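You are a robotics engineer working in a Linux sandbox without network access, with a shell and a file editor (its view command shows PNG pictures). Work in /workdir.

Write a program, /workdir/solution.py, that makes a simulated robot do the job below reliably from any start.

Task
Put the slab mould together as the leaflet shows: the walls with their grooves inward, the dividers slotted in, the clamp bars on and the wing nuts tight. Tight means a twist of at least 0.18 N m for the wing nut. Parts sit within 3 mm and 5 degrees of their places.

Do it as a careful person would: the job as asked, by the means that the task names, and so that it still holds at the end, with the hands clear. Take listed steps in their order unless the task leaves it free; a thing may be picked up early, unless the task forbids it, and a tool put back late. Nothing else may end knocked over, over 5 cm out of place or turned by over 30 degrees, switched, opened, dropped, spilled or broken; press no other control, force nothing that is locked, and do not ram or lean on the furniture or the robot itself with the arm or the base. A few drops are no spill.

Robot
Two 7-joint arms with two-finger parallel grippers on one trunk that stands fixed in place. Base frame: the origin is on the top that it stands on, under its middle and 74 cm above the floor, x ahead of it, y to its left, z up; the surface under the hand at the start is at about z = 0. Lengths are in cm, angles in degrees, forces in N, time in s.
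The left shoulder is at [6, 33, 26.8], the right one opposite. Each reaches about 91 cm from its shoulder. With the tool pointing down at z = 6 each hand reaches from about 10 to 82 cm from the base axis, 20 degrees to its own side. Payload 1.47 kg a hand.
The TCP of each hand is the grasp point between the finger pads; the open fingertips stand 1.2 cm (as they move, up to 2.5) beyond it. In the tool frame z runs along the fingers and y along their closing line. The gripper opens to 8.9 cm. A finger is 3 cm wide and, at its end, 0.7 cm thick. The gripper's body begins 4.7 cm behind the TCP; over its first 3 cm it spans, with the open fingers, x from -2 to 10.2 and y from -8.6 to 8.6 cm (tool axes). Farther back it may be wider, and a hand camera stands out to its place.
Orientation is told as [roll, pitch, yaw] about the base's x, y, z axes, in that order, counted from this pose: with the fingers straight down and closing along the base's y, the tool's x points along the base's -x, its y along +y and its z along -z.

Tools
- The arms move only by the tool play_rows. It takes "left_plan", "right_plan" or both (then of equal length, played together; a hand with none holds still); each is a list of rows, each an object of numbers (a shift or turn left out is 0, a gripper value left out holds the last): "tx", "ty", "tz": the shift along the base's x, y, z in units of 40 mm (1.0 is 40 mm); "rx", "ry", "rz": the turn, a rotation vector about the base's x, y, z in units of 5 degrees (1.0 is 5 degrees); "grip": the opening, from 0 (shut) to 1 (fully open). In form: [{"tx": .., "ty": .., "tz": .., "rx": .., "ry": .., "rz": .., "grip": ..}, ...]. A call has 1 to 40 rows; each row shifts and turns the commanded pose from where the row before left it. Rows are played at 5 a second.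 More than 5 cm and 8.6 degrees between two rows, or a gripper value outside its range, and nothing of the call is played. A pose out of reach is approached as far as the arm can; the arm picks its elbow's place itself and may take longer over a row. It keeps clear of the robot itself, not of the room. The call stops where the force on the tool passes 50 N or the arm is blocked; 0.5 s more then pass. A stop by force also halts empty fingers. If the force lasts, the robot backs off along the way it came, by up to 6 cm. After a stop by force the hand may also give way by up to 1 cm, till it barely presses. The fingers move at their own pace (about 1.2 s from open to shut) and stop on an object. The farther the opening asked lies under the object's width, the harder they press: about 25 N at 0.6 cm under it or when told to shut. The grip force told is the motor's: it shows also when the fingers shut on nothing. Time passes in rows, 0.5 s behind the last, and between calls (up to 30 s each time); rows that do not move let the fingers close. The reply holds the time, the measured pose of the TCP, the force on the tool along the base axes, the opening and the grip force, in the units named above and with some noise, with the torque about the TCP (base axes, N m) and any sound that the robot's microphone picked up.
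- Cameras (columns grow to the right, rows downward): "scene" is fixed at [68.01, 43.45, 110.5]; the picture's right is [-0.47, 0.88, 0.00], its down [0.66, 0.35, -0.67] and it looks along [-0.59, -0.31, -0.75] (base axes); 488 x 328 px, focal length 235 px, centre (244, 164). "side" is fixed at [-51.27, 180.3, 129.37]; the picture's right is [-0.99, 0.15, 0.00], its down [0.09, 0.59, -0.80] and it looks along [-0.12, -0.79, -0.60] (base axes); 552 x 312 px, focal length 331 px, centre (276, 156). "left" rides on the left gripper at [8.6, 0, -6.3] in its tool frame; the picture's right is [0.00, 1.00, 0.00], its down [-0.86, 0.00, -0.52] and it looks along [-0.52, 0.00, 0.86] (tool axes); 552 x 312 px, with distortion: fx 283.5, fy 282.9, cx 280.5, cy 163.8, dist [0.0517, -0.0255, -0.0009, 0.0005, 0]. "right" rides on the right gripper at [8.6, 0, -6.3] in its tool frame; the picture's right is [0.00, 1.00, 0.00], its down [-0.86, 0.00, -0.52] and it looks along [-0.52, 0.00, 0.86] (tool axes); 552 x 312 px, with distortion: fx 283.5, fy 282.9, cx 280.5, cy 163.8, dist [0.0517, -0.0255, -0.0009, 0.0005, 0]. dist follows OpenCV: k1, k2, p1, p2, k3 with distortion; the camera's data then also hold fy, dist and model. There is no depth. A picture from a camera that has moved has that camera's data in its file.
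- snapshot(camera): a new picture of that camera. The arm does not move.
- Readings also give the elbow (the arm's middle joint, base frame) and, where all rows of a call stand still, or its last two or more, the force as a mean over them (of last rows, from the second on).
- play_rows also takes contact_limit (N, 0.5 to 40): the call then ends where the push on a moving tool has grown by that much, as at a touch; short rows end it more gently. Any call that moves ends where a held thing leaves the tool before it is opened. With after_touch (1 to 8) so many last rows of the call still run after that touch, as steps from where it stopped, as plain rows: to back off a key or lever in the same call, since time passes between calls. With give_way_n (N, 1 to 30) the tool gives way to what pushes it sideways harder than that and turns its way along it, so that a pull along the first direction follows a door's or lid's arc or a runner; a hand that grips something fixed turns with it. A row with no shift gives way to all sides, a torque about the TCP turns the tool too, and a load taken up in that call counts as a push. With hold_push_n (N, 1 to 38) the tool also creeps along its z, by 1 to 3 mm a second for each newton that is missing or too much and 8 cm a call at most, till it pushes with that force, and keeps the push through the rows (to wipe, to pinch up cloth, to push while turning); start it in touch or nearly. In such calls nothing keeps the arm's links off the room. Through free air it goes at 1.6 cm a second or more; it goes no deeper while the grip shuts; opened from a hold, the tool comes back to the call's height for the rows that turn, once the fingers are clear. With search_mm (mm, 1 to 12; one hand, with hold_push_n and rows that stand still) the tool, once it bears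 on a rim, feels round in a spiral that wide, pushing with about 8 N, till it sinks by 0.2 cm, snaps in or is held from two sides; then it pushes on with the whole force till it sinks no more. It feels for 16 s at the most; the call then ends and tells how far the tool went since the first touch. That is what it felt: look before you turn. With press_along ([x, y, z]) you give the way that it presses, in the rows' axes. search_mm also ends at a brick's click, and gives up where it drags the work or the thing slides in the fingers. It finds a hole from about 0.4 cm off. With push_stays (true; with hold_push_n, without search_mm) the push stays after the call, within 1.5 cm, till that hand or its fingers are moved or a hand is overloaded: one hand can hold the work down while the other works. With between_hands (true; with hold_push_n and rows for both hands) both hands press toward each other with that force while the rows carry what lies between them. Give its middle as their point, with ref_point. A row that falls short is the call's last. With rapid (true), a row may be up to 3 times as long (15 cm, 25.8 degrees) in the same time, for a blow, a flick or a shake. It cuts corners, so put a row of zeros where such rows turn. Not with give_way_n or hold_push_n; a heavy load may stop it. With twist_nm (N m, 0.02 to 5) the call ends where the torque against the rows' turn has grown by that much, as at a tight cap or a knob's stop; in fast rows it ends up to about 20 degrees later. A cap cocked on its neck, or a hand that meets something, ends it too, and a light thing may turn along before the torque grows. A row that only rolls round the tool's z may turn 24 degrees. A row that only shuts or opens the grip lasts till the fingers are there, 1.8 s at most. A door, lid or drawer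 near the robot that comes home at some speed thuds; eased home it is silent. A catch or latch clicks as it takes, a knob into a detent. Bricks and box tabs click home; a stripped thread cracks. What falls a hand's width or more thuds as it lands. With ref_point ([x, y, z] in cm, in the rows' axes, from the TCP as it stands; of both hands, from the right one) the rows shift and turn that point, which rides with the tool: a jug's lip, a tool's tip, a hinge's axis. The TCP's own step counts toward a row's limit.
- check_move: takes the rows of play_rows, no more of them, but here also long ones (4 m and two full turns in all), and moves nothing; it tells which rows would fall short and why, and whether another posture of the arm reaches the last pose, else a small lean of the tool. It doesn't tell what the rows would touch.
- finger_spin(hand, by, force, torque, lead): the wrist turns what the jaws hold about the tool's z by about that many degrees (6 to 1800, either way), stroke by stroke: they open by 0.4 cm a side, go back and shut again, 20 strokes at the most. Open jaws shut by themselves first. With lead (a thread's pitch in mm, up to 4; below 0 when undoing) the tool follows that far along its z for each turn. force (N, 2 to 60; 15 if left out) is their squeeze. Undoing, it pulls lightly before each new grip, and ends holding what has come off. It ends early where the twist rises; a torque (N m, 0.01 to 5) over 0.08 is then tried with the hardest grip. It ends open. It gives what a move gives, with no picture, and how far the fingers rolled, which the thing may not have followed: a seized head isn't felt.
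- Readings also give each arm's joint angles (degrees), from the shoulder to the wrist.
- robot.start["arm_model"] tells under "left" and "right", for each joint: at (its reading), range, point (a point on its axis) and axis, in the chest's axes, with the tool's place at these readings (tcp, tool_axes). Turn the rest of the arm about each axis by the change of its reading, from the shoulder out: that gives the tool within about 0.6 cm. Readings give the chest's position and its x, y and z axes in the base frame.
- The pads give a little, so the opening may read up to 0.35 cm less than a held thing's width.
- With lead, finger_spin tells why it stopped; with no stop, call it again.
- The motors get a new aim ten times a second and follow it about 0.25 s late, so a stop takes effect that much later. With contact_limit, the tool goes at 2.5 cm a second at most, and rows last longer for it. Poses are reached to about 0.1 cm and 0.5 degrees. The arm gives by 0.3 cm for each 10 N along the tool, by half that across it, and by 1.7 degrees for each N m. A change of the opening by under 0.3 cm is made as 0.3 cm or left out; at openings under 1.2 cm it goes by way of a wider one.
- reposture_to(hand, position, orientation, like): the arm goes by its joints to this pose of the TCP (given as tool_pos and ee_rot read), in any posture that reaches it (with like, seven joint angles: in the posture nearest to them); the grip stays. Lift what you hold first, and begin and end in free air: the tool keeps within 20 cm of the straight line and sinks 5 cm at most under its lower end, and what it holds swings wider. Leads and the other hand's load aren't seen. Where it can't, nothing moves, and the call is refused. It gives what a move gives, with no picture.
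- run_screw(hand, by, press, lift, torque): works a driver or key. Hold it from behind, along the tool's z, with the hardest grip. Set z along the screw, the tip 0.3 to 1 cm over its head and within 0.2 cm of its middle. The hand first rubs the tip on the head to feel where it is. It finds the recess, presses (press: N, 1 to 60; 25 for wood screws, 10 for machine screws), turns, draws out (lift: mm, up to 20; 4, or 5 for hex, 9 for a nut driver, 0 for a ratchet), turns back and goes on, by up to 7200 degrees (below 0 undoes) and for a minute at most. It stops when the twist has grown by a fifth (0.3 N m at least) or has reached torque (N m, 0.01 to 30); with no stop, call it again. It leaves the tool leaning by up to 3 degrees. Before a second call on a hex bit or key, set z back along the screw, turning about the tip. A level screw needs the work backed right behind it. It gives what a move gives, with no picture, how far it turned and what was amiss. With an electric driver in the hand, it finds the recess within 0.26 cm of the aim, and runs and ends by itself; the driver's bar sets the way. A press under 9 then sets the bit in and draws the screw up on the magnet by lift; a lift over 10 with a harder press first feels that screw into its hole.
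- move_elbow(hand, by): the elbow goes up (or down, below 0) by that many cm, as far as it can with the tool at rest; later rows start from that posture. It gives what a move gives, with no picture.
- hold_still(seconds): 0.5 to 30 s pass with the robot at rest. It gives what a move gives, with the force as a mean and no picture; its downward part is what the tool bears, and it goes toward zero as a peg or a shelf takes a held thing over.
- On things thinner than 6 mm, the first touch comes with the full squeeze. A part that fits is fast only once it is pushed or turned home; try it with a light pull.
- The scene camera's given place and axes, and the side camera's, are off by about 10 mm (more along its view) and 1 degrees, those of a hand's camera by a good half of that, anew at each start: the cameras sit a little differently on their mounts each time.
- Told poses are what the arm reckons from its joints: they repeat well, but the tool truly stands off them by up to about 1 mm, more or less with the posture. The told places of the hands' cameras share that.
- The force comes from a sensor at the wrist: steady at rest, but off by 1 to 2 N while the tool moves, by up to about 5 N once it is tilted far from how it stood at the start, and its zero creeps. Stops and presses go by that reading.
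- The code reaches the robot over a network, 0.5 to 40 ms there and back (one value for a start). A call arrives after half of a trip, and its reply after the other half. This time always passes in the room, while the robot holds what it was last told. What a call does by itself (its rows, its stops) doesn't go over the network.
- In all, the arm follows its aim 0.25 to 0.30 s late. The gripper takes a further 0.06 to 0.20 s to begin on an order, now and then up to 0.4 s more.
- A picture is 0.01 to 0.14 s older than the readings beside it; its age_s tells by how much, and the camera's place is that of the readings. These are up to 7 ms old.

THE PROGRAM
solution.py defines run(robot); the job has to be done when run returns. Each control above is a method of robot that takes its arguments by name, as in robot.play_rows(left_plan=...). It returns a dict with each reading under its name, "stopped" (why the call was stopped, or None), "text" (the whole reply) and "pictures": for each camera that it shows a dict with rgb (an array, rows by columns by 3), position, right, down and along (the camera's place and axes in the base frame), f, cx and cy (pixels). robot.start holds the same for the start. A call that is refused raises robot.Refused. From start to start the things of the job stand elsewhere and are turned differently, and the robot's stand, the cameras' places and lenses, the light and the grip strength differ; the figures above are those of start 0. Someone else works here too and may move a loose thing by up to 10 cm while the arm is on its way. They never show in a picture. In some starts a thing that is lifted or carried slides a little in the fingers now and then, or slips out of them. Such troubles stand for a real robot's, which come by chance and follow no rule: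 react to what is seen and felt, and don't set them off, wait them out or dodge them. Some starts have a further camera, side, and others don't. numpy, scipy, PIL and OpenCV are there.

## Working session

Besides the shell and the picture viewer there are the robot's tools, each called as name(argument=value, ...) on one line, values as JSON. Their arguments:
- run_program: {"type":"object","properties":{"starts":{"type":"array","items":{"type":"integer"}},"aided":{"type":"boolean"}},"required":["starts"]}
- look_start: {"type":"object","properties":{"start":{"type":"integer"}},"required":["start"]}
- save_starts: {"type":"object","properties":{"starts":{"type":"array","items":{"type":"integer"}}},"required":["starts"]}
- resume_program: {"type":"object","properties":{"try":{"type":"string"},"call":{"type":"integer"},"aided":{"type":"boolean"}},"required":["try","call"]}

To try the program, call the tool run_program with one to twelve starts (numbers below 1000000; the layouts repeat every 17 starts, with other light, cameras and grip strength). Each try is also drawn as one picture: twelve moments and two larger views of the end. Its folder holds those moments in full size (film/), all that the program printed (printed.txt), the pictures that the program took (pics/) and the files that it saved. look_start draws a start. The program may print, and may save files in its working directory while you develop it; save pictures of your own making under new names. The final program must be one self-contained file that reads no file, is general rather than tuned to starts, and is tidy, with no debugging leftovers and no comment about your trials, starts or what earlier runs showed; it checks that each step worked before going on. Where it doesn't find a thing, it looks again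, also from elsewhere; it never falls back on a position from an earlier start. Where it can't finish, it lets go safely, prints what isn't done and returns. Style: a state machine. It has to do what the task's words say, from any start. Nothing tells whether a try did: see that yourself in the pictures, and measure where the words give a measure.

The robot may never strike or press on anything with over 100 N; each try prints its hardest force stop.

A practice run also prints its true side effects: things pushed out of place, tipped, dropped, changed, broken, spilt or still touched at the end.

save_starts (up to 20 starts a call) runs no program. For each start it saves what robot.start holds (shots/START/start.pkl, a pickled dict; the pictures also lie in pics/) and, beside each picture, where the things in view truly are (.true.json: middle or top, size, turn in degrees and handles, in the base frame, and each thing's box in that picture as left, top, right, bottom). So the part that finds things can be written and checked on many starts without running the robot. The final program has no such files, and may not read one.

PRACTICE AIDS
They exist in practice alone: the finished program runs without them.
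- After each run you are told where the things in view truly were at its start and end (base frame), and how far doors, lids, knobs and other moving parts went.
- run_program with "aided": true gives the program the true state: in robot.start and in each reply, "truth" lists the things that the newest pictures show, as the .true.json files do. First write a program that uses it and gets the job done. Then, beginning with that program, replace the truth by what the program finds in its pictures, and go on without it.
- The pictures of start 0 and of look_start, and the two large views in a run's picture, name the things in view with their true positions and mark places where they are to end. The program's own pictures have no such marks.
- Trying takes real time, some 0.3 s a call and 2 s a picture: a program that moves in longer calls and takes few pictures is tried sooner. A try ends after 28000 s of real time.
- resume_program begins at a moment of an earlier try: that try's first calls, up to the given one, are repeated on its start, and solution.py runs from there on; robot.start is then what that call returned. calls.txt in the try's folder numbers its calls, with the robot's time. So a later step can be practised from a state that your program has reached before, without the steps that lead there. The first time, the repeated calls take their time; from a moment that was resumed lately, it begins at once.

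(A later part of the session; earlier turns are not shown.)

run_program(starts=[0,1,3,4,5,6,7,8], aided=true)

```text
start 0: the program ran to its end; ended at 237 s after 117 calls; force stops 0; side effects: none; picture: runs/022_start0/film.png
truly, at the start (base frame, cm): slab mould base middle [28.8, -4.2, 4.7], turned 179.0 degrees; long wall middle [35.9, 20.0, 3.3], turned -180.0 degrees; short wall middle [35.9, 30.0, 3.3], turned -180.0 degrees; one-slot divider middle [35.9, -23.9, 3.0], turned -180.0 degrees; clamp bar middle [32.9, -32.4, 1.4], turned -180.0 degrees; long wall middle [35.9, 15.0, 3.3], turned -180.0 degrees; short wall middle [35.9, 25.0, 3.3], turned -180.0 degrees; one-slot divider middle [35.9, -27.6, 3.0], turned -180.0 degrees; clamp bar middle [32.9, -37.6, 1.4], turned -180.0 degrees; two-slot divider middle [35.9, -20.2, 3.0], turned -180.0 degrees; wing nut middle [45.4, 34.6, 0.6], turned 52.0 degrees; wing nut middle [44.7, 7.8, 0.6], turned -144.0 degrees; wing nut middle [36.7, 36.7, 0.6], turned 69.0 degrees; parts holder middle [32.9, -29.2, 1.0], turned -90.0 degrees; leaflet middle [58.6, -2.1, 13.3], turned -90.0 degrees; parts holder middle [32.9, 22.5, 1.0], turned -90.0 degrees
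truly, at the end (base frame, cm): slab mould base middle [28.8, -4.2, 4.7], turned 179.0 degrees; long wall middle [35.9, 20.0, 3.3], turned -180.0 degrees; short wall middle [35.9, 30.0, 3.3], turned -180.0 degrees; one-slot divider middle [35.9, -23.9, 3.0], turned -180.0 degrees; clamp bar middle [32.9, -32.4, 1.4], turned -180.0 degrees; long wall middle [35.9, 15.0, 3.3], turned -180.0 degrees; short wall middle [35.9, 25.0, 3.3], turned -180.0 degrees; one-slot divider middle [35.9, -27.6, 3.0], turned -180.0 degrees; clamp bar middle [32.9, -37.6, 1.4], turned -180.0 degrees; two-slot divider middle [35.9, -20.2, 3.0], turned -180.0 degrees; wing nut middle [45.4, 34.6, 0.6], turned 52.0 degrees; wing nut middle [44.7, 7.8, 0.6], turned -144.0 degrees; wing nut middle [36.7, 36.7, 0.6], turned 69.0 degrees; parts holder middle [32.9, -29.2, 1.0], turned -90.0 degrees; green cake slice middle [33.1, -48.6, 3.1], turned 90.0 degrees; pink cake slice middle [23.4, -48.6, 3.1], turned 90.0 degrees

start 1: the program ran to its end; ended at 195 s after 100 calls; force stops 0; side effects: none; picture: runs/022_start1/film.png
truly, at the start (base frame, cm): slab mould base middle [60.2, -35.3, 4.7], turned -42.0 degrees; long wall middle [46.6, -17.0, 3.3], turned -135.0 degrees; short wall middle [39.5, -10.0, 3.3], turned -135.0 degrees; one-slot divider middle [72.7, -54.4, 3.0], turned -135.0 degrees; clamp bar middle [76.6, -62.6, 1.4], turned -135.0 degrees; long wall middle [50.1, -20.6, 3.3], turned -135.0 degrees; short wall middle [43.1, -13.5, 3.3], turned -135.0 degrees; one-slot divider middle [75.3, -57.0, 3.0], turned -135.0 degrees; clamp bar middle [80.3, -66.2, 1.4], turned -135.0 degrees; two-slot divider middle [70.0, -51.8, 3.0], turned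 -135.0 degrees; wing nut middle [42.8, -50.1, 0.6], turned 129.0 degrees; wing nut middle [27.1, -38.5, 0.6], turned 160.0 degrees; wing nut middle [42.5, 2.5, 0.6], turned -164.0 degrees; parts holder middle [42.7, -17.4, 1.0], turned -45.0 degrees; leaflet middle [78.0, -15.5, 13.3], turned -46.0 degrees
truly, at the end (base frame, cm): slab mould base middle [60.2, -35.3, 4.7], turned -42.0 degrees; long wall middle [46.6, -17.0, 3.3], turned -135.0 degrees; short wall middle [39.5, -10.0, 3.3], turned -135.0 degrees; one-slot divider middle [72.7, -54.4, 3.0], turned -135.0 degrees; clamp bar middle [76.6, -62.6, 1.4], turned -135.0 degrees; long wall middle [50.1, -20.6, 3.3], turned -135.0 degrees; short wall middle [43.1, -13.5, 3.3], turned -135.0 degrees; one-slot divider middle [75.3, -57.0, 3.0], turned -135.0 degrees; clamp bar middle [80.3, -66.2, 1.4], turned -135.0 degrees; two-slot divider middle [70.0, -51.8, 3.0], turned -135.0 degrees; wing nut middle [42.8, -50.1, 0.6], turned 129.0 degrees; parts holder middle [74.3, -60.3, 1.0], turned -45.0 degrees; soap blackberry middle [97.9, -59.1, 1.4], turned -45.0 degrees; green cake slice middle [93.1, -67.5, 3.1], turned 135.0 degrees; soap blackberry middle [101.4, -62.7, 1.4], turned -45.0 degrees; pink cake slice middle [86.3, -74.4, 3.1], turned 135.0 degrees

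start 3: the program ran to its end; ended at 233 s after 115 calls; force stops 0; side effects: none; picture: runs/022_start3/film.png
truly, at the start (base frame, cm): slab mould base middle [34.5, -3.4, 4.7], turned -86.0 degrees; long wall middle [35.9, 20.0, 3.3], turned -180.0 degrees; short wall middle [35.9, 30.0, 3.3], turned -180.0 degrees; one-slot divider middle [35.9, -23.9, 3.0], turned -180.0 degrees; clamp bar middle [32.9, -32.4, 1.4], turned -180.0 degrees; long wall middle [35.9, 15.0, 3.3], turned -180.0 degrees; short wall middle [35.9, 25.0, 3.3], turned -180.0 degrees; one-slot divider middle [35.9, -27.6, 3.0], turned -180.0 degrees; clamp bar middle [30.6, -38.4, 1.4], turned 11.0 degrees; two-slot divider middle [35.9, -20.2, 3.0], turned -180.0 degrees; wing nut middle [55.4, 30.9, 0.6], turned 36.0 degrees; leaflet middle [59.4, -3.0, 13.3], turned -90.0 degrees; parts holder middle [32.9, 22.5, 1.0], turned -90.0 degrees; parts holder middle [32.9, -29.2, 1.0], turned -90.0 degrees; soap blackberry middle [42.4, -46.0, 1.4], turned -90.0 degrees; green cake slice middle [33.1, -48.6, 3.1], turned 90.0 degrees
truly, at the end (base frame, cm): slab mould base middle [34.5, -3.4, 4.7], turned -86.0 degrees; long wall middle [35.9, 20.0, 3.3], turned -180.0 degrees; short wall middle [35.9, 30.0, 3.3], turned -180.0 degrees; one-slot divider middle [35.9, -23.9, 3.0], turned -180.0 degrees; clamp bar middle [32.9, -32.4, 1.4], turned -180.0 degrees; long wall middle [35.9, 15.0, 3.3], turned -180.0 degrees; short wall middle [35.9, 25.0, 3.3], turned -180.0 degrees; one-slot divider middle [35.9, -27.6, 3.0], turned -180.0 degrees; clamp bar middle [30.6, -38.4, 1.4], turned 11.0 degrees; two-slot divider middle [35.9, -20.2, 3.0], turned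 -180.0 degrees; wing nut middle [18.8, 36.7, 0.6], turned 26.0 degrees; wing nut middle [33.1, 38.6, 0.6], turned 176.0 degrees; wing nut middle [55.4, 30.9, 0.6], turned 36.0 degrees; parts holder middle [32.9, -29.2, 1.0], turned -90.0 degrees; soap blackberry middle [42.4, -46.0, 1.4], turned -90.0 degrees; green cake slice middle [33.1, -48.6, 3.1], turned 90.0 degrees

start 4: the program ran to its end; ended at 237 s after 118 calls; force stops 0; side effects: none; picture: runs/022_start4/film.png
truly, at the start (base frame, cm): slab mould base middle [30.4, -13.5, 4.7], turned -90.0 degrees; long wall middle [31.6, 11.1, 3.3], turned 178.0 degrees; short wall middle [31.9, 21.1, 3.3], turned 178.0 degrees; one-slot divider middle [30.9, -33.9, 3.0], turned 180.0 degrees; clamp bar middle [27.9, -42.4, 1.4], turned -180.0 degrees; long wall middle [31.4, 6.1, 3.3], turned 178.0 degrees; short wall middle [31.7, 16.1, 3.3], turned 178.0 degrees; one-slot divider middle [30.9, -37.6, 3.0], turned 180.0 degrees; clamp bar middle [27.9, -47.6, 1.4], turned -180.0 degrees; two-slot divider middle [30.9, -30.2, 3.0], turned 180.0 degrees; leaflet middle [54.4, -13.0, 13.3], turned -90.0 degrees; parts holder middle [28.7, 13.7, 1.0], turned -92.0 degrees; soap blackberry middle [37.4, -56.0, 1.4], turned -90.0 degrees; green cake slice middle [28.1, -58.6, 3.1], turned 90.0 degrees; parts holder middle [27.9, -39.2, 1.0], turned -90.0 degrees; soap blackberry middle [37.4, -61.0, 1.4], turned -90.0 degrees
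truly, at the end (base frame, cm): slab mould base middle [30.4, -13.5, 4.7], turned -90.0 degrees; long wall middle [31.6, 11.1, 3.3], turned 178.0 degrees; short wall middle [31.9, 21.1, 3.3], turned 178.0 degrees; one-slot divider middle [30.9, -33.9, 3.0], turned 180.0 degrees; clamp bar middle [27.9, -42.4, 1.4], turned -180.0 degrees; long wall middle [31.4, 6.1, 3.3], turned 178.0 degrees; short wall middle [31.7, 16.1, 3.3], turned 178.0 degrees; one-slot divider middle [30.9, -37.6, 3.0], turned 180.0 degrees; clamp bar middle [27.9, -47.6, 1.4], turned -180.0 degrees; two-slot divider middle [30.9, -30.2, 3.0], turned 180.0 degrees; wing nut middle [35.3, 27.3, 0.6], turned 11.0 degrees; wing nut middle [7.8, 11.6, 0.6], turned -3.0 degrees; wing nut middle [18.9, 19.6, 1.4], turned -132.0 degrees; soap blackberry middle [37.4, -56.0, 1.4], turned -90.0 degrees; parts holder middle [27.9, -39.2, 1.0], turned -90.0 degrees; green cake slice middle [28.1, -58.6, 3.1], turned 90.0 degrees

start 5: the program ran to its end; ended at 228 s after 114 calls; force stops 0; side effects: none; picture: runs/022_start5/film.png
truly, at the start (base frame, cm): slab mould base middle [31.6, -14.0, 4.7], turned -89.0 degrees; long wall middle [34.9, 8.3, 3.3], turned 179.0 degrees; short wall middle [35.1, 18.3, 3.3], turned 179.0 degrees; one-slot divider middle [35.1, -34.0, 3.0], turned 180.0 degrees; clamp bar middle [41.3, -42.2, 1.4], turned -6.0 degrees; long wall middle [34.8, 3.3, 3.3], turned 179.0 degrees; short wall middle [35.0, 13.3, 3.3], turned 179.0 degrees; one-slot divider middle [35.1, -37.7, 3.0], turned 180.0 degrees; clamp bar middle [37.2, -48.4, 1.4], turned -174.0 degrees; two-slot divider middle [35.1, -30.3, 3.0], turned 180.0 degrees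; wing nut middle [39.1, 25.6, 0.6], turned -40.0 degrees; parts holder middle [32.0, 10.9, 1.0], turned -91.0 degrees; leaflet middle [58.6, -9.7, 13.3], turned -87.0 degrees; parts holder middle [32.1, -39.3, 1.0], turned -90.0 degrees; soap blackberry middle [42.4, -56.0, 1.4], turned -90.0 degrees; green cake slice middle [33.1, -58.6, 3.1], turned 90.0 degrees
truly, at the end (base frame, cm): slab mould base middle [31.6, -14.0, 4.7], turned -89.0 degrees; long wall middle [34.9, 8.3, 3.3], turned 179.0 degrees; short wall middle [35.1, 18.3, 3.3], turned 179.0 degrees; one-slot divider middle [35.1, -34.0, 3.0], turned 180.0 degrees; clamp bar middle [41.3, -42.2, 1.4], turned -6.0 degrees; long wall middle [34.8, 3.3, 3.3], turned 179.0 degrees; short wall middle [35.0, 13.3, 3.3], turned 179.0 degrees; one-slot divider middle [35.1, -37.7, 3.0], turned 180.0 degrees; clamp bar middle [37.2, -48.4, 1.4], turned -174.0 degrees; two-slot divider middle [35.1, -30.3, 3.0], turned 180.0 degrees; wing nut middle [39.1, 25.6, 0.6], turned -40.0 degrees; wing nut middle [6.2, 13.0, 0.6], turned 176.0 degrees; wing nut middle [12.5, 15.7, 0.6], turned 53.0 degrees; parts holder middle [32.1, -39.3, 1.0], turned -90.0 degrees; soap blackberry middle [42.4, -56.0, 1.4], turned -90.0 degrees; green cake slice middle [33.1, -58.6, 3.1], turned 90.0 degrees

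start 6: the program ran to its end; ended at 236 s after 118 calls; force stops 0; side effects: none; picture: runs/022_start6/film.png
truly, at the start (base frame, cm): slab mould base middle [32.9, -3.0, 4.7], turned -93.0 degrees; long wall middle [35.9, 20.0, 3.3], turned -180.0 degrees; short wall middle [35.9, 30.0, 3.3], turned -180.0 degrees; one-slot divider middle [35.8, -25.0, 3.0], turned -180.0 degrees; clamp bar middle [32.8, -33.6, 1.4], turned -180.0 degrees; long wall middle [35.9, 15.0, 3.3], turned -180.0 degrees; short wall middle [35.9, 25.0, 3.3], turned -180.0 degrees; one-slot divider middle [35.8, -28.7, 3.0], turned -180.0 degrees; clamp bar middle [32.8, -38.8, 1.4], turned -180.0 degrees; two-slot divider middle [35.8, -21.3, 3.0], turned -180.0 degrees; wing nut middle [32.4, 35.3, 0.6], turned 44.0 degrees; parts holder middle [32.8, -30.3, 1.0], turned -90.0 degrees; leaflet middle [59.5, -3.0, 13.3], turned -89.0 degrees; parts holder middle [32.9, 22.5, 1.0], turned -90.0 degrees; soap blackberry middle [42.4, -46.0, 1.4], turned -90.0 degrees; green cake slice middle [33.1, -48.6, 3.1], turned 90.0 degrees
truly, at the end (base frame, cm): slab mould base middle [32.9, -3.0, 4.7], turned -93.0 degrees; long wall middle [35.9, 20.0, 3.3], turned -180.0 degrees; short wall middle [35.9, 30.0, 3.3], turned -180.0 degrees; one-slot divider middle [35.8, -25.0, 3.0], turned -180.0 degrees; clamp bar middle [32.8, -33.6, 1.4], turned -180.0 degrees; long wall middle [35.9, 15.0, 3.3], turned -180.0 degrees; short wall middle [35.9, 25.0, 3.3], turned -180.0 degrees; one-slot divider middle [35.8, -28.7, 3.0], turned -180.0 degrees; clamp bar middle [32.8, -38.8, 1.4], turned -180.0 degrees; two-slot divider middle [35.8, -21.3, 3.0], turned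 -180.0 degrees; wing nut middle [14.7, 26.5, 0.6], turned 65.0 degrees; wing nut middle [32.4, 35.3, 0.6], turned 44.0 degrees; wing nut middle [15.0, 8.4, 0.6], turned 93.0 degrees; parts holder middle [32.8, -30.3, 1.0], turned -90.0 degrees; soap blackberry middle [42.4, -46.0, 1.4], turned -90.0 degrees; green cake slice middle [33.1, -48.6, 3.1], turned 90.0 degrees

start 7: the program ran to its end; ended at 254 s after 117 calls; force stops 0; side effects: none; picture: runs/022_start7/film.png
truly, at the start (base frame, cm): slab mould base middle [30.1, -33.4, 4.7], turned -90.0 degrees; long wall middle [35.9, -10.0, 3.3], turned 180.0 degrees; short wall middle [35.9, 0.0, 3.3], turned 180.0 degrees; one-slot divider middle [34.9, -54.7, 3.0], turned 179.0 degrees; clamp bar middle [31.8, -63.2, 1.4], turned 179.0 degrees; long wall middle [35.9, -15.0, 3.3], turned 180.0 degrees; short wall middle [35.9, -5.0, 3.3], turned 180.0 degrees; one-slot divider middle [34.9, -58.4, 3.0], turned 179.0 degrees; clamp bar middle [38.4, -70.0, 1.5], turned 12.0 degrees; two-slot divider middle [35.0, -51.0, 3.0], turned 179.0 degrees; wing nut middle [41.4, 3.7, 0.9], turned -180.0 degrees; parts holder middle [32.9, -7.5, 1.0], turned -90.0 degrees; parts holder middle [31.8, -60.0, 1.0], turned -91.0 degrees; leaflet middle [59.6, -30.5, 13.3], turned -91.0 degrees; green cake slice middle [33.1, -78.6, 3.1], turned 90.0 degrees; soap blackberry middle [42.4, -76.0, 1.4], turned -90.0 degrees
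truly, at the end (base frame, cm): slab mould base middle [30.1, -33.4, 4.7], turned -90.0 degrees; long wall middle [35.9, -10.0, 3.3], turned 180.0 degrees; short wall middle [35.9, 0.0, 3.3], turned 180.0 degrees; one-slot divider middle [34.9, -54.7, 3.0], turned 179.0 degrees; clamp bar middle [31.8, -63.2, 1.4], turned 179.0 degrees; long wall middle [35.9, -15.0, 3.3], turned 180.0 degrees; short wall middle [35.9, -5.0, 3.3], turned 180.0 degrees; one-slot divider middle [34.9, -58.4, 3.0], turned 179.0 degrees; clamp bar middle [38.4, -70.0, 1.5], turned 12.0 degrees; two-slot divider middle [35.0, -51.0, 3.0], turned 179.0 degrees; wing nut middle [41.4, 3.7, 0.9], turned -180.0 degrees; green cake slice middle [33.1, -78.6, 3.1], turned 90.0 degrees; soap blackberry middle [42.4, -76.0, 1.4], turned -90.0 degrees; parts holder middle [31.8, -60.0, 1.0], turned -91.0 degrees; soap blackberry middle [42.4, -81.0, 1.4], turned -90.0 degrees; pink cake slice middle [23.4, -78.6, 3.1], turned 90.0 degrees

start 8: the program ran to its end; ended at 231 s after 116 calls; force stops 0; side effects: none; picture: runs/022_start8/film.png
truly, at the start (base frame, cm): slab mould base middle [29.5, -13.7, 4.7], turned -89.0 degrees; long wall middle [35.2, 9.0, 3.3], turned -176.0 degrees; short wall middle [34.5, 19.0, 3.3], turned -176.0 degrees; one-slot divider middle [36.5, -33.8, 3.0], turned 178.0 degrees; clamp bar middle [33.2, -42.2, 1.4], turned 178.0 degrees; long wall middle [35.5, 4.0, 3.3], turned -176.0 degrees; short wall middle [34.8, 14.0, 3.3], turned -176.0 degrees; one-slot divider middle [36.4, -37.5, 3.0], turned 178.0 degrees; clamp bar middle [33.0, -47.4, 1.4], turned 178.0 degrees; two-slot divider middle [36.7, -30.1, 3.0], turned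 178.0 degrees; wing nut middle [31.6, 27.3, 0.6], turned -30.0 degrees; parts holder middle [32.0, 11.3, 1.0], turned -86.0 degrees; parts holder middle [33.3, -39.0, 1.0], turned -92.0 degrees; leaflet middle [59.8, -14.7, 13.3], turned -91.0 degrees; green cake slice middle [33.1, -58.6, 3.1], turned 90.0 degrees; soap blackberry middle [42.4, -56.0, 1.4], turned -90.0 degrees
truly, at the end (base frame, cm): slab mould base middle [29.5, -13.7, 4.7], turned -89.0 degrees; long wall middle [35.2, 9.0, 3.3], turned -176.0 degrees; short wall middle [34.5, 19.0, 3.3], turned -176.0 degrees; one-slot divider middle [36.5, -33.8, 3.0], turned 178.0 degrees; clamp bar middle [33.2, -42.2, 1.4], turned 178.0 degrees; long wall middle [35.5, 4.0, 3.3], turned -176.0 degrees; short wall middle [34.8, 14.0, 3.3], turned -176.0 degrees; one-slot divider middle [36.4, -37.5, 3.0], turned 178.0 degrees; clamp bar middle [33.0, -47.4, 1.4], turned 178.0 degrees; two-slot divider middle [36.7, -30.1, 3.0], turned 178.0 degrees; wing nut middle [5.5, 13.1, 0.6], turned 38.0 degrees; wing nut middle [22.2, 19.6, 1.4], turned -52.0 degrees; wing nut middle [31.6, 27.3, 0.6], turned -30.0 degrees; wing nut middle [15.0, 25.5, 0.6], turned 48.0 degrees; parts holder middle [33.3, -39.0, 1.0], turned -92.0 degrees; green cake slice middle [33.1, -58.6, 3.1], turned 90.0 degrees
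```

run_program(starts=[9,10,11,12,13,14,15,16], aided=true)

```text
start 9: the program ran to its end; ended at 229 s after 111 calls; force stops 0; side effects: none; picture: runs/023_start9/film.png
truly, at the start (base frame, cm): slab mould base middle [34.2, -12.7, 4.7], turned -180.0 degrees; long wall middle [35.9, 10.0, 3.3], turned -180.0 degrees; short wall middle [35.9, 20.0, 3.3], turned -180.0 degrees; one-slot divider middle [32.1, -34.1, 3.0], turned -180.0 degrees; clamp bar middle [29.1, -42.6, 1.4], turned -180.0 degrees; long wall middle [35.9, 5.0, 3.3], turned -180.0 degrees; short wall middle [35.9, 15.0, 3.3], turned -180.0 degrees; one-slot divider middle [32.1, -37.8, 3.0], turned -180.0 degrees; clamp bar middle [29.1, -47.8, 1.4], turned -180.0 degrees; two-slot divider middle [32.1, -30.4, 3.0], turned -180.0 degrees; wing nut middle [7.2, 18.1, 0.6], turned -17.0 degrees; wing nut middle [22.9, 24.6, 0.6], turned 8.0 degrees; leaflet middle [58.9, -25.8, 13.3], turned -90.0 degrees; soap blackberry middle [42.4, -56.0, 1.4], turned -90.0 degrees; green cake slice middle [33.1, -58.6, 3.1], turned 90.0 degrees; soap blackberry middle [42.4, -61.0, 1.4], turned -90.0 degrees
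truly, at the end (base frame, cm): slab mould base middle [34.2, -12.7, 4.7], turned -180.0 degrees; long wall middle [35.9, 10.0, 3.3], turned -180.0 degrees; short wall middle [35.9, 20.0, 3.3], turned -180.0 degrees; one-slot divider middle [32.1, -34.1, 3.0], turned -180.0 degrees; clamp bar middle [29.1, -42.6, 1.4], turned -180.0 degrees; long wall middle [35.9, 5.0, 3.3], turned -180.0 degrees; short wall middle [35.9, 15.0, 3.3], turned -180.0 degrees; one-slot divider middle [32.1, -37.8, 3.0], turned -180.0 degrees; clamp bar middle [29.1, -47.8, 1.4], turned -180.0 degrees; two-slot divider middle [32.1, -30.4, 3.0], turned -180.0 degrees; wing nut middle [7.2, 18.1, 0.6], turned -17.0 degrees; wing nut middle [22.9, 24.6, 0.6], turned 8.0 degrees; soap blackberry middle [42.4, -56.0, 1.4], turned -90.0 degrees; parts holder middle [29.1, -39.4, 1.0], turned -90.0 degrees; green cake slice middle [33.1, -58.6, 3.1], turned 90.0 degrees; leaflet middle [58.9, -25.8, 13.3], turned -90.0 degrees

start 10: the program ran to its end; ended at 227 s after 114 calls; force stops 0; side effects: none; picture: runs/023_start10/film.png
truly, at the start (base frame, cm): slab mould base middle [30.4, -12.7, 4.7], turned -93.0 degrees; long wall middle [35.9, 10.0, 3.3], turned 180.0 degrees; short wall middle [35.9, 20.0, 3.3], turned 180.0 degrees; one-slot divider middle [35.9, -33.9, 3.0], turned 180.0 degrees; clamp bar middle [32.9, -42.4, 1.4], turned -180.0 degrees; long wall middle [35.9, 5.0, 3.3], turned 180.0 degrees; short wall middle [35.9, 15.0, 3.3], turned 180.0 degrees; one-slot divider middle [35.9, -37.6, 3.0], turned 180.0 degrees; clamp bar middle [32.9, -47.6, 1.4], turned -180.0 degrees; two-slot divider middle [35.9, -30.2, 3.0], turned 180.0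 degrees; wing nut middle [12.4, 20.7, 0.6], turned -130.0 degrees; wing nut middle [29.3, 27.1, 0.6], turned 95.0 degrees; wing nut middle [9.3, 14.1, 0.6], turned -151.0 degrees; wing nut middle [21.4, 25.6, 0.6], turned -1.0 degrees; leaflet middle [59.7, -13.2, 13.3], turned -88.0 degrees; parts holder middle [32.9, 12.5, 1.0], turned -90.0 degrees
truly, at the end (base frame, cm): slab mould base middle [30.4, -12.7, 4.7], turned -93.0 degrees; long wall middle [35.9, 10.0, 3.3], turned 180.0 degrees; short wall middle [35.9, 20.0, 3.3], turned 180.0 degrees; one-slot divider middle [35.9, -33.9, 3.0], turned 180.0 degrees; clamp bar middle [32.9, -42.4, 1.4], turned -180.0 degrees; long wall middle [35.9, 5.0, 3.3], turned 180.0 degrees; short wall middle [35.9, 15.0, 3.3], turned 180.0 degrees; one-slot divider middle [35.9, -37.6, 3.0], turned 180.0 degrees; clamp bar middle [32.9, -47.6, 1.4], turned -180.0 degrees; two-slot divider middle [35.9, -30.2, 3.0], turned 180.0 degrees; wing nut middle [12.4, 20.7, 0.6], turned -130.0 degrees; wing nut middle [29.3, 27.1, 0.6], turned 95.0 degrees; wing nut middle [9.3, 14.1, 0.6], turned -151.0 degrees; wing nut middle [21.4, 25.6, 0.6], turned -1.0 degrees; parts holder middle [32.9, -39.2, 1.0], turned -90.0 degrees; soap blackberry middle [42.4, -56.0, 1.4], turned -90.0 degrees

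start 11: the program ran to its end; ended at 272 s after 114 calls; force stops 0; side effects: none; picture: runs/023_start11/film.png
truly, at the start (base frame, cm): slab mould base middle [32.8, -21.9, 4.7], turned -88.0 degrees; long wall middle [35.9, 0.0, 3.3], turned 180.0 degrees; short wall middle [35.9, 10.0, 3.3], turned 180.0 degrees; one-slot divider middle [34.4, -43.9, 3.0], turned 180.0 degrees; clamp bar middle [31.4, -52.4, 1.4], turned 180.0 degrees; long wall middle [35.9, -5.0, 3.3], turned 180.0 degrees; short wall middle [35.9, 5.0, 3.3], turned 180.0 degrees; one-slot divider middle [34.4, -47.6, 3.0], turned 180.0 degrees; clamp bar middle [31.4, -57.6, 1.4], turned 180.0 degrees; two-slot divider middle [34.4, -40.2, 3.0], turned 180.0 degrees; pink cake slice middle [23.4, -68.6, 3.1], turned 90.0 degrees; green cake slice middle [23.4, -78.4, 3.1], turned -90.0 degrees; green cake slice middle [33.1, -68.6, 3.1], turned 90.0 degrees; pink cake slice middle [33.1, -78.4, 3.1], turned -90.0 degrees; cake parts tray middle [32.9, -73.5, 0.6], turned -90.0 degrees; parts holder middle [32.9, 2.5, 1.0], turned -90.0 degrees
truly, at the end (base frame, cm): slab mould base middle [32.8, -21.9, 4.7], turned -88.0 degrees; long wall middle [35.9, 0.0, 3.3], turned 180.0 degrees; short wall middle [35.9, 10.0, 3.3], turned 180.0 degrees; one-slot divider middle [34.4, -43.9, 3.0], turned 180.0 degrees; clamp bar middle [31.4, -52.4, 1.4], turned 180.0 degrees; long wall middle [35.9, -5.0, 3.3], turned 180.0 degrees; short wall middle [35.9, 5.0, 3.3], turned 180.0 degrees; one-slot divider middle [34.4, -47.6, 3.0], turned 180.0 degrees; clamp bar middle [31.4, -57.6, 1.4], turned 180.0 degrees; two-slot divider middle [34.4, -40.2, 3.0],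 turned 180.0 degrees; wing nut middle [9.9, 13.5, 0.6], turned -10.0 degrees; wing nut middle [8.5, 6.1, 0.6], turned 61.0 degrees; parts holder middle [31.4, -49.2, 1.0], turned -90.0 degrees; soap blackberry middle [42.4, -66.0, 1.4], turned -90.0 degrees; green cake slice middle [33.1, -68.6, 3.1], turned 90.0 degrees; soap blackberry middle [42.4, -71.0, 1.4], turned -90.0 degrees

start 12: the program ran to its end; ended at 244 s after 107 calls; force stops 0; side effects: none; picture: runs/023_start12/film.png
truly, at the start (base frame, cm): slab mould base middle [30.9, -11.6, 4.7], turned -89.0 degrees; long wall middle [35.9, 10.0, 3.3], turned 180.0 degrees; short wall middle [35.9, 20.0, 3.3], turned 180.0 degrees; one-slot divider middle [34.0, -33.1, 3.0], turned -177.0 degrees; clamp bar middle [31.6, -41.8, 1.4], turned -177.0 degrees; long wall middle [35.9, 5.0, 3.3], turned 180.0 degrees; short wall middle [35.9, 15.0, 3.3], turned 180.0 degrees; one-slot divider middle [34.3, -36.8, 3.0], turned -177.0 degrees; clamp bar middle [27.1, -49.7, 1.6], turned -163.0 degrees; two-slot divider middle [33.8, -29.4, 3.0], turned -177.0 degrees; wing nut middle [9.6, 15.4, 0.6], turned -155.0 degrees; wing nut middle [24.2, 27.2, 0.6], turned -147.0 degrees; wing nut middle [10.5, -4.3, 0.6], turned 92.0 degrees; wing nut middle [8.7, 8.6, 0.6], turned 160.0 degrees; soap blackberry middle [41.9, -54.8, 1.4], turned -87.0 degrees; parts holder middle [31.4, -38.6, 1.0], turned -87.0 degrees
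truly, at the end (base frame, cm): slab mould base middle [30.9, -11.6, 4.7], turned -89.0 degrees; long wall middle [35.9, 10.0, 3.3], turned 180.0 degrees; short wall middle [35.9, 20.0, 3.3], turned 180.0 degrees; one-slot divider middle [34.0, -33.1, 3.0], turned -177.0 degrees; clamp bar middle [31.6, -41.8, 1.4], turned -177.0 degrees; long wall middle [35.9, 5.0, 3.3], turned 180.0 degrees; short wall middle [35.9, 15.0, 3.3], turned 180.0 degrees; one-slot divider middle [34.3, -36.8, 3.0], turned -177.0 degrees; clamp bar middle [27.1, -49.7, 1.6], turned -163.0 degrees; two-slot divider middle [33.8, -29.4, 3.0], turned -177.0 degrees; wing nut middle [9.6, 15.4, 0.6], turned -155.0 degrees; wing nut middle [24.2, 27.2, 0.6], turned -147.0 degrees; wing nut middle [10.5, -4.3, 0.6], turned 92.0 degrees; wing nut middle [8.7, 8.6, 0.6], turned 160.0 degrees; parts holder middle [31.4, -38.6, 1.0], turned -87.0 degrees; soap blackberry middle [41.9, -54.8, 1.4], turned -87.0 degrees

start 13: the program ran to its end; ended at 234 s after 105 calls; force stops 0; side effects: none; picture: runs/023_start13/film.png
truly, at the start (base frame, cm): slab mould base middle [30.0, 27.9, 4.7], turned -91.0 degrees; long wall middle [35.9, 50.0, 3.3], turned -180.0 degrees; short wall middle [35.9, 60.0, 3.3], turned -180.0 degrees; one-slot divider middle [35.9, 6.1, 3.0], turned -180.0 degrees; clamp bar middle [32.9, -2.4, 1.4], turned -180.0 degrees; long wall middle [35.9, 45.0, 3.3], turned -180.0 degrees; short wall middle [35.9, 55.0, 3.3], turned -180.0 degrees; one-slot divider middle [35.9, 2.4, 3.0], turned -180.0 degrees; clamp bar middle [26.5, -10.7, 1.6], turned -167.0 degrees; two-slot divider middle [35.9, 9.8, 3.0], turned -180.0 degrees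; wing nut middle [19.2, 66.6, 0.6], turned 4.0 degrees; wing nut middle [20.7, 44.2, 1.4], turned 32.0 degrees; wing nut middle [22.9, 60.9, 1.4], turned -6.0 degrees; wing nut middle [2.6, 45.0, 0.6], turned -163.0 degrees; parts holder middle [32.9, 0.8, 1.0], turned -90.0 degrees; soap blackberry middle [42.4, -16.0, 1.4], turned -90.0 degrees
truly, at the end (base frame, cm): slab mould base middle [30.0, 27.9, 4.7], turned -91.0 degrees; long wall middle [35.9, 50.0, 3.3], turned -180.0 degrees; short wall middle [35.9, 60.0, 3.3], turned -180.0 degrees; one-slot divider middle [35.9, 6.1, 3.0], turned -180.0 degrees; clamp bar middle [32.9, -2.4, 1.4], turned -180.0 degrees; long wall middle [35.9, 45.0, 3.3], turned -180.0 degrees; short wall middle [35.9, 55.0, 3.3], turned -180.0 degrees; one-slot divider middle [35.9, 2.4, 3.0], turned -180.0 degrees; clamp bar middle [26.5, -10.7, 1.6], turned -167.0 degrees; two-slot divider middle [35.9, 9.8, 3.0], turned -180.0 degrees; wing nut middle [20.7, 44.2, 1.4], turned 32.0 degrees; parts holder middle [32.9, 0.8, 1.0], turned -90.0 degrees; green cake slice middle [33.1, -18.6, 3.1], turned 90.0 degrees; pink cake slice middle [23.4, -18.6, 3.1], turned 90.0 degrees; soap blackberry middle [42.4, -16.0, 1.4], turned -90.0 degrees; cake parts tray middle [32.9, -23.5, 0.6], turned -90.0 degrees

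start 14: the program ran to its end; ended at 216 s after 108 calls; force stops 0; side effects: none; picture: runs/023_start14/film.png
truly, at the start (base frame, cm): slab mould base middle [32.1, 7.3, 4.7], turned -86.0 degrees; long wall middle [36.6, 30.9, 3.3], turned -179.0 degrees; short wall middle [36.5, 40.9, 3.3], turned -179.0 degrees; one-slot divider middle [34.6, -13.5, 3.0], turned 178.0 degrees; clamp bar middle [31.3, -21.9, 1.4], turned 178.0 degrees; long wall middle [36.6, 25.9, 3.3], turned -179.0 degrees; short wall middle [36.6, 35.9, 3.3], turned -179.0 degrees; one-slot divider middle [34.5, -17.2, 3.0], turned 178.0 degrees; clamp bar middle [32.7, -27.3, 1.4], turned -174.0 degrees; two-slot divider middle [34.8, -9.8, 3.0], turned 178.0 degrees; wing nut middle [38.6, 48.6, 0.6], turned 177.0 degrees; leaflet middle [59.4, 7.0, 13.3], turned -90.0 degrees; parts holder middle [31.4, -18.7, 1.0], turned -92.0 degrees; parts holder middle [33.6, 33.4, 1.0], turned -89.0 degrees; soap blackberry middle [42.4, -36.0, 1.4], turned -90.0 degrees; green cake slice middle [33.1, -38.6, 3.1], turned 90.0 degrees
truly, at the end (base frame, cm): slab mould base middle [32.1, 7.3, 4.7], turned -86.0 degrees; long wall middle [36.6, 30.9, 3.3], turned -179.0 degrees; short wall middle [36.5, 40.9, 3.3], turned -179.0 degrees; one-slot divider middle [34.6, -13.5, 3.0], turned 178.0 degrees; clamp bar middle [31.3, -21.9, 1.4], turned 178.0 degrees; long wall middle [36.6, 25.9, 3.3], turned -179.0 degrees; short wall middle [36.6, 35.9, 3.3], turned -179.0 degrees; one-slot divider middle [34.5, -17.2, 3.0], turned 178.0 degrees; clamp bar middle [32.7, -27.3, 1.4], turned -174.0 degrees; two-slot divider middle [34.8, -9.8, 3.0], turned 178.0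 degrees; wing nut middle [18.7, 37.4, 0.9], turned -113.0 degrees; wing nut middle [38.6, 48.6, 0.6], turned 177.0 degrees; wing nut middle [31.5, 47.6, 0.6], turned -86.0 degrees; wing nut middle [11.2, 16.3, 0.6], turned -59.0 degrees; parts holder middle [31.4, -18.7, 1.0], turned -92.0 degrees; green cake slice middle [33.1, -38.6, 3.1], turned 90.0 degrees
truly, parts that move: window handle turns from 0 (shut) to 90 (open) degrees: 0 at the start, 0 to 0 on the way, 0 at the end

start 15: the program ran to its end; ended at 236 s after 118 calls; force stops 0; side effects: none; picture: runs/023_start15/film.png
truly, at the start (base frame, cm): slab mould base middle [31.3, -3.3, 4.7], turned -87.0 degrees; long wall middle [34.4, 19.3, 3.3], turned -179.0 degrees; short wall middle [34.2, 29.3, 3.3], turned -179.0 degrees; one-slot divider middle [33.3, -24.4, 3.0], turned -178.0 degrees; clamp bar middle [30.6, -33.1, 1.4], turned -178.0 degrees; long wall middle [34.5, 14.3, 3.3], turned -179.0 degrees; short wall middle [34.3, 24.3, 3.3], turned -179.0 degrees; one-slot divider middle [33.5, -28.1, 3.0], turned -178.0 degrees; clamp bar middle [30.8, -38.3, 1.4], turned -178.0 degrees; two-slot divider middle [33.2, -20.7, 3.0], turned -178.0 degrees; wing nut middle [43.0, 38.9, 0.6], turned -49.0 degrees; leaflet middle [59.6, -2.4, 13.3], turned -90.0 degrees; parts holder middle [31.4, 21.8, 1.0], turned -89.0 degrees; parts holder middle [30.5, -29.8, 1.0], turned -88.0 degrees; soap blackberry middle [42.4, -46.0, 1.4], turned -90.0 degrees; green cake slice middle [33.1, -48.6, 3.1], turned 90.0 degrees
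truly, at the end (base frame, cm): slab mould base middle [31.3, -3.3, 4.7], turned -87.0 degrees; long wall middle [34.4, 19.3, 3.3], turned -179.0 degrees; short wall middle [34.2, 29.3, 3.3], turned -179.0 degrees; one-slot divider middle [33.3, -24.4, 3.0], turned -178.0 degrees; clamp bar middle [30.6, -33.1, 1.4], turned -178.0 degrees; long wall middle [34.5, 14.3, 3.3], turned -179.0 degrees; short wall middle [34.3, 24.3, 3.3], turned -179.0 degrees; one-slot divider middle [33.5, -28.1, 3.0], turned -178.0 degrees; clamp bar middle [30.8, -38.3, 1.4], turned -178.0 degrees; two-slot divider middle [33.2, -20.7, 3.0], turned -178.0 degrees; wing nut middle [6.1, 14.0, 0.6], turned -164.0 degrees; wing nut middle [17.5, 37.2, 0.6], turned 34.0 degrees; wing nut middle [43.0, 38.9, 0.6], turned -49.0 degrees; parts holder middle [30.5, -29.8, 1.0], turned -88.0 degrees; green cake slice middle [33.1, -48.6, 3.1], turned 90.0 degrees; soap blackberry middle [42.4, -46.0, 1.4], turned -90.0 degrees

start 16: the program ran to its end; ended at 291 s after 113 calls; force stops 0; side effects: none; picture: runs/023_start16/film.png
truly, at the start (base frame, cm): slab mould base middle [33.4, -32.2, 4.7], turned -92.0 degrees; long wall middle [35.9, -10.0, 3.3], turned 180.0 degrees; short wall middle [35.9, 0.0, 3.3], turned 180.0 degrees; one-slot divider middle [36.9, -53.8, 3.0], turned -180.0 degrees; clamp bar middle [33.9, -62.4, 1.4], turned -180.0 degrees; long wall middle [35.9, -15.0, 3.3], turned 180.0 degrees; short wall middle [35.9, -5.0, 3.3], turned 180.0 degrees; one-slot divider middle [36.9, -57.5, 3.0], turned -180.0 degrees; clamp bar middle [43.4, -69.7, 1.4], turned 178.0 degrees; two-slot divider middle [36.9, -50.1, 3.0], turned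 -180.0 degrees; pink cake slice middle [23.4, -78.6, 3.1], turned 90.0 degrees; green cake slice middle [33.1, -78.6, 3.1], turned 90.0 degrees; parts holder middle [32.9, -7.5, 1.0], turned -90.0 degrees; green cake slice middle [23.4, -88.4, 3.1], turned -90.0 degrees; cake parts tray middle [32.9, -83.5, 0.6], turned -90.0 degrees; parts holder middle [33.9, -59.1, 1.0], turned -90.0 degrees
truly, at the end (base frame, cm): slab mould base middle [33.4, -32.2, 4.7], turned -92.0 degrees; long wall middle [35.9, -10.0, 3.3], turned 180.0 degrees; short wall middle [35.9, 0.0, 3.3], turned 180.0 degrees; one-slot divider middle [36.9, -53.8, 3.0], turned -180.0 degrees; clamp bar middle [33.9, -62.4, 1.4], turned -180.0 degrees; long wall middle [35.9, -15.0, 3.3], turned 180.0 degrees; short wall middle [35.9, -5.0, 3.3], turned 180.0 degrees; one-slot divider middle [36.9, -57.5, 3.0], turned -180.0 degrees; clamp bar middle [43.4, -69.7, 1.4], turned 178.0 degrees; two-slot divider middle [36.9, -50.1, 3.0], turned -180.0 degrees; wing nut middle [19.6, 5.0, 0.6], turned 65.0 degrees; wing nut middle [15.9, -2.3, 0.6], turned -176.0 degrees; soap blackberry middle [42.4, -76.0, 1.4], turned -90.0 degrees; parts holder middle [33.9, -59.1, 1.0], turned -90.0 degrees; green cake slice middle [33.1, -78.6, 3.1], turned 90.0 degrees; soap blackberry middle [42.4, -81.0, 1.4], turned -90.0 degrees
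```

```bash
cd /workdir; for r in runs/022_* runs/023_*; do echo "#### $r"; grep -E "TROUBLE|calibrate \[|eyes|^end" $r/out.txt | sed -e 's/np.float64(\([^)]*\))/\1/g; s/array(\(\[[^]]*\]\))/\1/g; s/  */ /g' | cut -c1-220 | grep -v "calibrate"; grep -o "found [a-z -]*" $r/out.txt | sort | uniq -c | tr '\n' ';' | sed 's/  */ /g'; echo; done
```

```text
#### runs/022_start0
 eyes [[ 0.11 , 0.229, -0.26 , 0.228, -0.039, 0.081], [-0.028, 0.158, 0.431, -0.625, 0.263, 0.578]] [0.96, 1.0, 1.0, 0.99, 1.0, 0.95, 0.97, 1.0, 1.0, 0.94] base [28.778 -4.204 -0.017] 179.20580881001732
end 227 32 setbacks 0
 2 found clamp bar ; 2 found long wall ; 2 found one-slot divider ; 2 found short wall ; 1 found two-slot divider ; 4 found wing nut ;
#### runs/022_start1
 eyes [[ 0.167, 0.087, 0.811, 0.04 , -0.335, -0.02 ], [0.405, 0.016, 0.651, 0.318, 0.138, 0.535]] [0.97, 1.0, 0.99, 0.99, 1.0, 0.85, 0.99, 0.96, 0.98, 0.96] base [ 60.193 -35.288 -0.039] 137.54471357764706
end 181 27 setbacks 0
 2 found clamp bar ; 2 found long wall ; 2 found one-slot divider ; 2 found short wall ; 1 found two-slot divider ; 4 found wing nut ;
#### runs/022_start3
 eyes [[-0.185, -0.513, -0.093, -0.264, 0.296, -0.276], [-0.32 , -0.244, -1.51 , 0.401, -0.151, 0.234]] [0.98, 1.0, 0.99, 0.99, 1.0, 1.0, 0.96, 0.98, 1.0, 0.96] base [34.544 -3.347 -0.045] 94.34105118370246
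end 227 32 setbacks 0
 2 found clamp bar ; 2 found long wall ; 2 found one-slot divider ; 2 found short wall ; 1 found two-slot divider ; 4 found wing nut ;
#### runs/022_start4
 eyes [[-0.016, -0.377, -0.493, 0.262, -0.551, 0.593], [ 0.03 , 0.299, -0.192, -0.509, 0.102, -0.445]] [0.88, 0.99, 0.87, 0.96, 1.0, 0.91, 0.96, 0.94, 0.99, 0.99] base [ 30.37 -13.554 -0.014] 89.69639055076108
end 226 32 setbacks 0
 2 found clamp bar ; 2 found long wall ; 2 found one-slot divider ; 2 found short wall ; 1 found two-slot divider ; 3 found wing nut ;
#### runs/022_start5
 eyes [[-0.183, 0.233, 0.298, -0.204, 0.248, 0.592], [ 0.023, -0.33 , 0.06 , 0.003, 0.302, 0.351]] [0.97, 1.0, 0.99, 0.99, 1.0, 0.93, 0.93, 0.91, 0.97, 0.95] base [ 31.608 -14.053 -0.049] 90.94255244670133
end 224 32 setbacks 0
 2 found clamp bar ; 2 found long wall ; 2 found one-slot divider ; 2 found short wall ; 1 found two-slot divider ; 3 found wing nut ;
#### runs/022_start6
 eyes [[ 0.551, -0.275, -0.526, -0.103, -0.426, 0.679], [-0.026, -0.471, -0.594, 0.315, -0.265, 0.177]] [0.98, 0.98, 0.99, 0.98, 1.0, 0.96, 0.99, 0.98, 0.99, 1.0] base [32.913 -2.917 -0.034] 87.34961424849232
end 233 32 setbacks 0
 2 found clamp bar ; 2 found long wall ; 2 found one-slot divider ; 2 found short wall ; 1 found two-slot divider ; 4 found wing nut ;
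#### runs/022_start7
 eyes [[ 0.566, 0.528, 0.394, 0.011, -0.189, 0.6 ], [ 0.146, -0.1 , -0.034, -0.171, 0.052, -0.274]] [0.95, 0.95, 0.93, 0.89, 0.91, 0.95, 0.99, 0.96, 0.99, 0.98] base [ 30.126 -33.443 -0.103] 90.37886353276465
end 241 32 setbacks 0
 2 found clamp bar ; 2 found long wall ; 2 found one-slot divider ; 2 found short wall ; 1 found two-slot divider ; 4 found wing nut ;
#### runs/022_start8
 eyes [[-0.05 , 0.498, 0.344, -0.246, -0.017, -0.06 ], [-0.061, -0.061, 0.321, -0.021, -0.492, -0.215]] [0.96, 0.92, 0.92, 0.95, 0.97, 1.0, 0.97, 0.97, 0.99, 0.93] base [ 29.483 -13.63 0.001] 90.69108169335902
end 233 32 setbacks 0
 2 found clamp bar ; 2 found long wall ; 2 found one-slot divider ; 2 found short wall ; 1 found two-slot divider ; 4 found wing nut ;
#### runs/023_start10
 eyes [[-0.455, -0.252, -0.495, 0.378, -0.341, 0.1 ], [-0.063, 0.403, -0.346, -0.709, -0.007, -0.002]] [0.96, 1.0, 0.99, 0.99, 1.0, 0.97, 1.0, 0.97, 1.0, 1.0] base [ 30.419 -12.73 0.043] 86.76108304528724
end 194 32 setbacks 0
 2 found clamp bar ; 2 found long wall ; 2 found one-slot divider ; 2 found short wall ; 1 found two-slot divider ; 4 found wing nut ;
#### runs/023_start11
 TROUBLE no free way was found for the left hand
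 eyes [[ 0.108, -0.389, 0.047, -0.228, -0.12 , -0.233], [-0.262, -0.179, 0.285, 0.136, -0.33 , -0.389]] [0.93, 0.95, 0.88, 1.0, 1.0, 0.91, 0.95, 0.9, 0.98, 0.97] base [ 32.755 -21.98 -0.065] 91.5357379836609
end 273 31 setbacks 0
 2 found clamp bar ; 1 found for the left hand; 2 found long wall ; 2 found one-slot divider ; 2 found short wall ; 1 found two-slot divider ; 4 found wing nut ;
#### runs/023_start12
 TROUBLE no free way was found for the left hand
 eyes [[-0.091, -0.6 , -1.467, -0.445, -0.492, -0.244], [-0.517, 0.088, -0.623, 0.24 , 0.119, -0.38 ]] [0.98, 1.0, 0.99, 1.0, 1.0, 0.98, 0.98, 0.97, 0.99, 0.97] base [ 30.916 -11.618 -0.082] 91.38291575496588
end 242 31 setbacks 0
 2 found clamp bar ; 1 found for the left hand; 2 found long wall ; 2 found one-slot divider ; 2 found short wall ; 1 found two-slot divider ; 4 found wing nut ;
#### runs/023_start13
 TROUBLE no free way was found for the right hand
 eyes [[ 0.274, -0.478, 0.029, 0.365, -0.35 , -0.34 ], [ 0.05 , 0.184, -1.795, -0.03 , 0.041, -0.594]] [0.88, 0.99, 0.94, 0.96, 0.99, 0.87, 0.95, 0.76, 0.86, 0.79] base [30.035 27.871 0.031] 89.11083920954748
end 234 31 setbacks 0
 2 found clamp bar ; 1 found for the right hand; 2 found long wall ; 2 found one-slot divider ; 2 found short wall ; 1 found two-slot divider ; 4 found wing nut ;
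#### runs/023_start14
 eyes [[-0.149, -1.023, -0.138, 0.222, -0.126, 0.134], [-0.271, 0.581, -0.789, 0.039, -0.117, 0.055]] [0.96, 1.0, 1.0, 1.0, 1.0, 1.0, 0.98, 0.96, 1.0, 0.97] base [32.046 7.238 -0.081] 94.21525770416483
end 208 32 setbacks 0
 2 found clamp bar ; 2 found long wall ; 2 found one-slot divider ; 2 found short wall ; 1 found two-slot divider ; 4 found wing nut ;
#### runs/023_start15
 eyes [[ 0.046, 0.245, 0.844, 0.509, -0.038, -0.317], [ 0.455, 0.392, -0.156, 0.007, 0.468, 0.005]] [0.94, 0.94, 0.94, 0.98, 0.99, 0.97, 0.95, 0.95, 0.99, 0.97] base [31.254 -3.246 -0.027] 93.3822129047026
end 198 32 setbacks 0
 2 found clamp bar ; 2 found long wall ; 2 found one-slot divider ; 2 found short wall ; 1 found two-slot divider ; 4 found wing nut ;
#### runs/023_start16
 TROUBLE no free way was found for the left hand
 TROUBLE no free way was found for the left hand
 TROUBLE no free way was found for the left hand
 eyes [[ 0.357, -0.006, -0.135, 0.538, -0.153, 0.073], [-0.33 , -0.042, -0.281, -0.374, 0.408, -0.003]] [0.89, 0.99, 0.93, 0.95, 0.99, 0.93, 0.87, 0.97, 0.88] base [ 33.297 -32.109 0.003] 87.46987182045993
end 305 29 setbacks 0
 2 found clamp bar ; 3 found for the left hand; 2 found long wall ; 1 found one-slot divider ; 2 found short wall ; 1 found two-slot divider ; 4 found wing nut ;
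#### runs/023_start9
 eyes [[ 0.522, 0.029, 0.132, 0.207, 0.153, -0.174], [-0.119, 0.079, 0.922, 0.061, 0.777, -0.354]] [0.96, 1.0, 0.99, 1.0, 1.0, 0.96, 0.98, 0.95, 0.96, 0.96] base [ 34.211 -12.687 -0.004] 0.2957375432646441
end 211 32 setbacks 0
 2 found clamp bar ; 2 found long wall ; 2 found one-slot divider ; 2 found short wall ; 1 found two-slot divider ; 4 found wing nut ;
```

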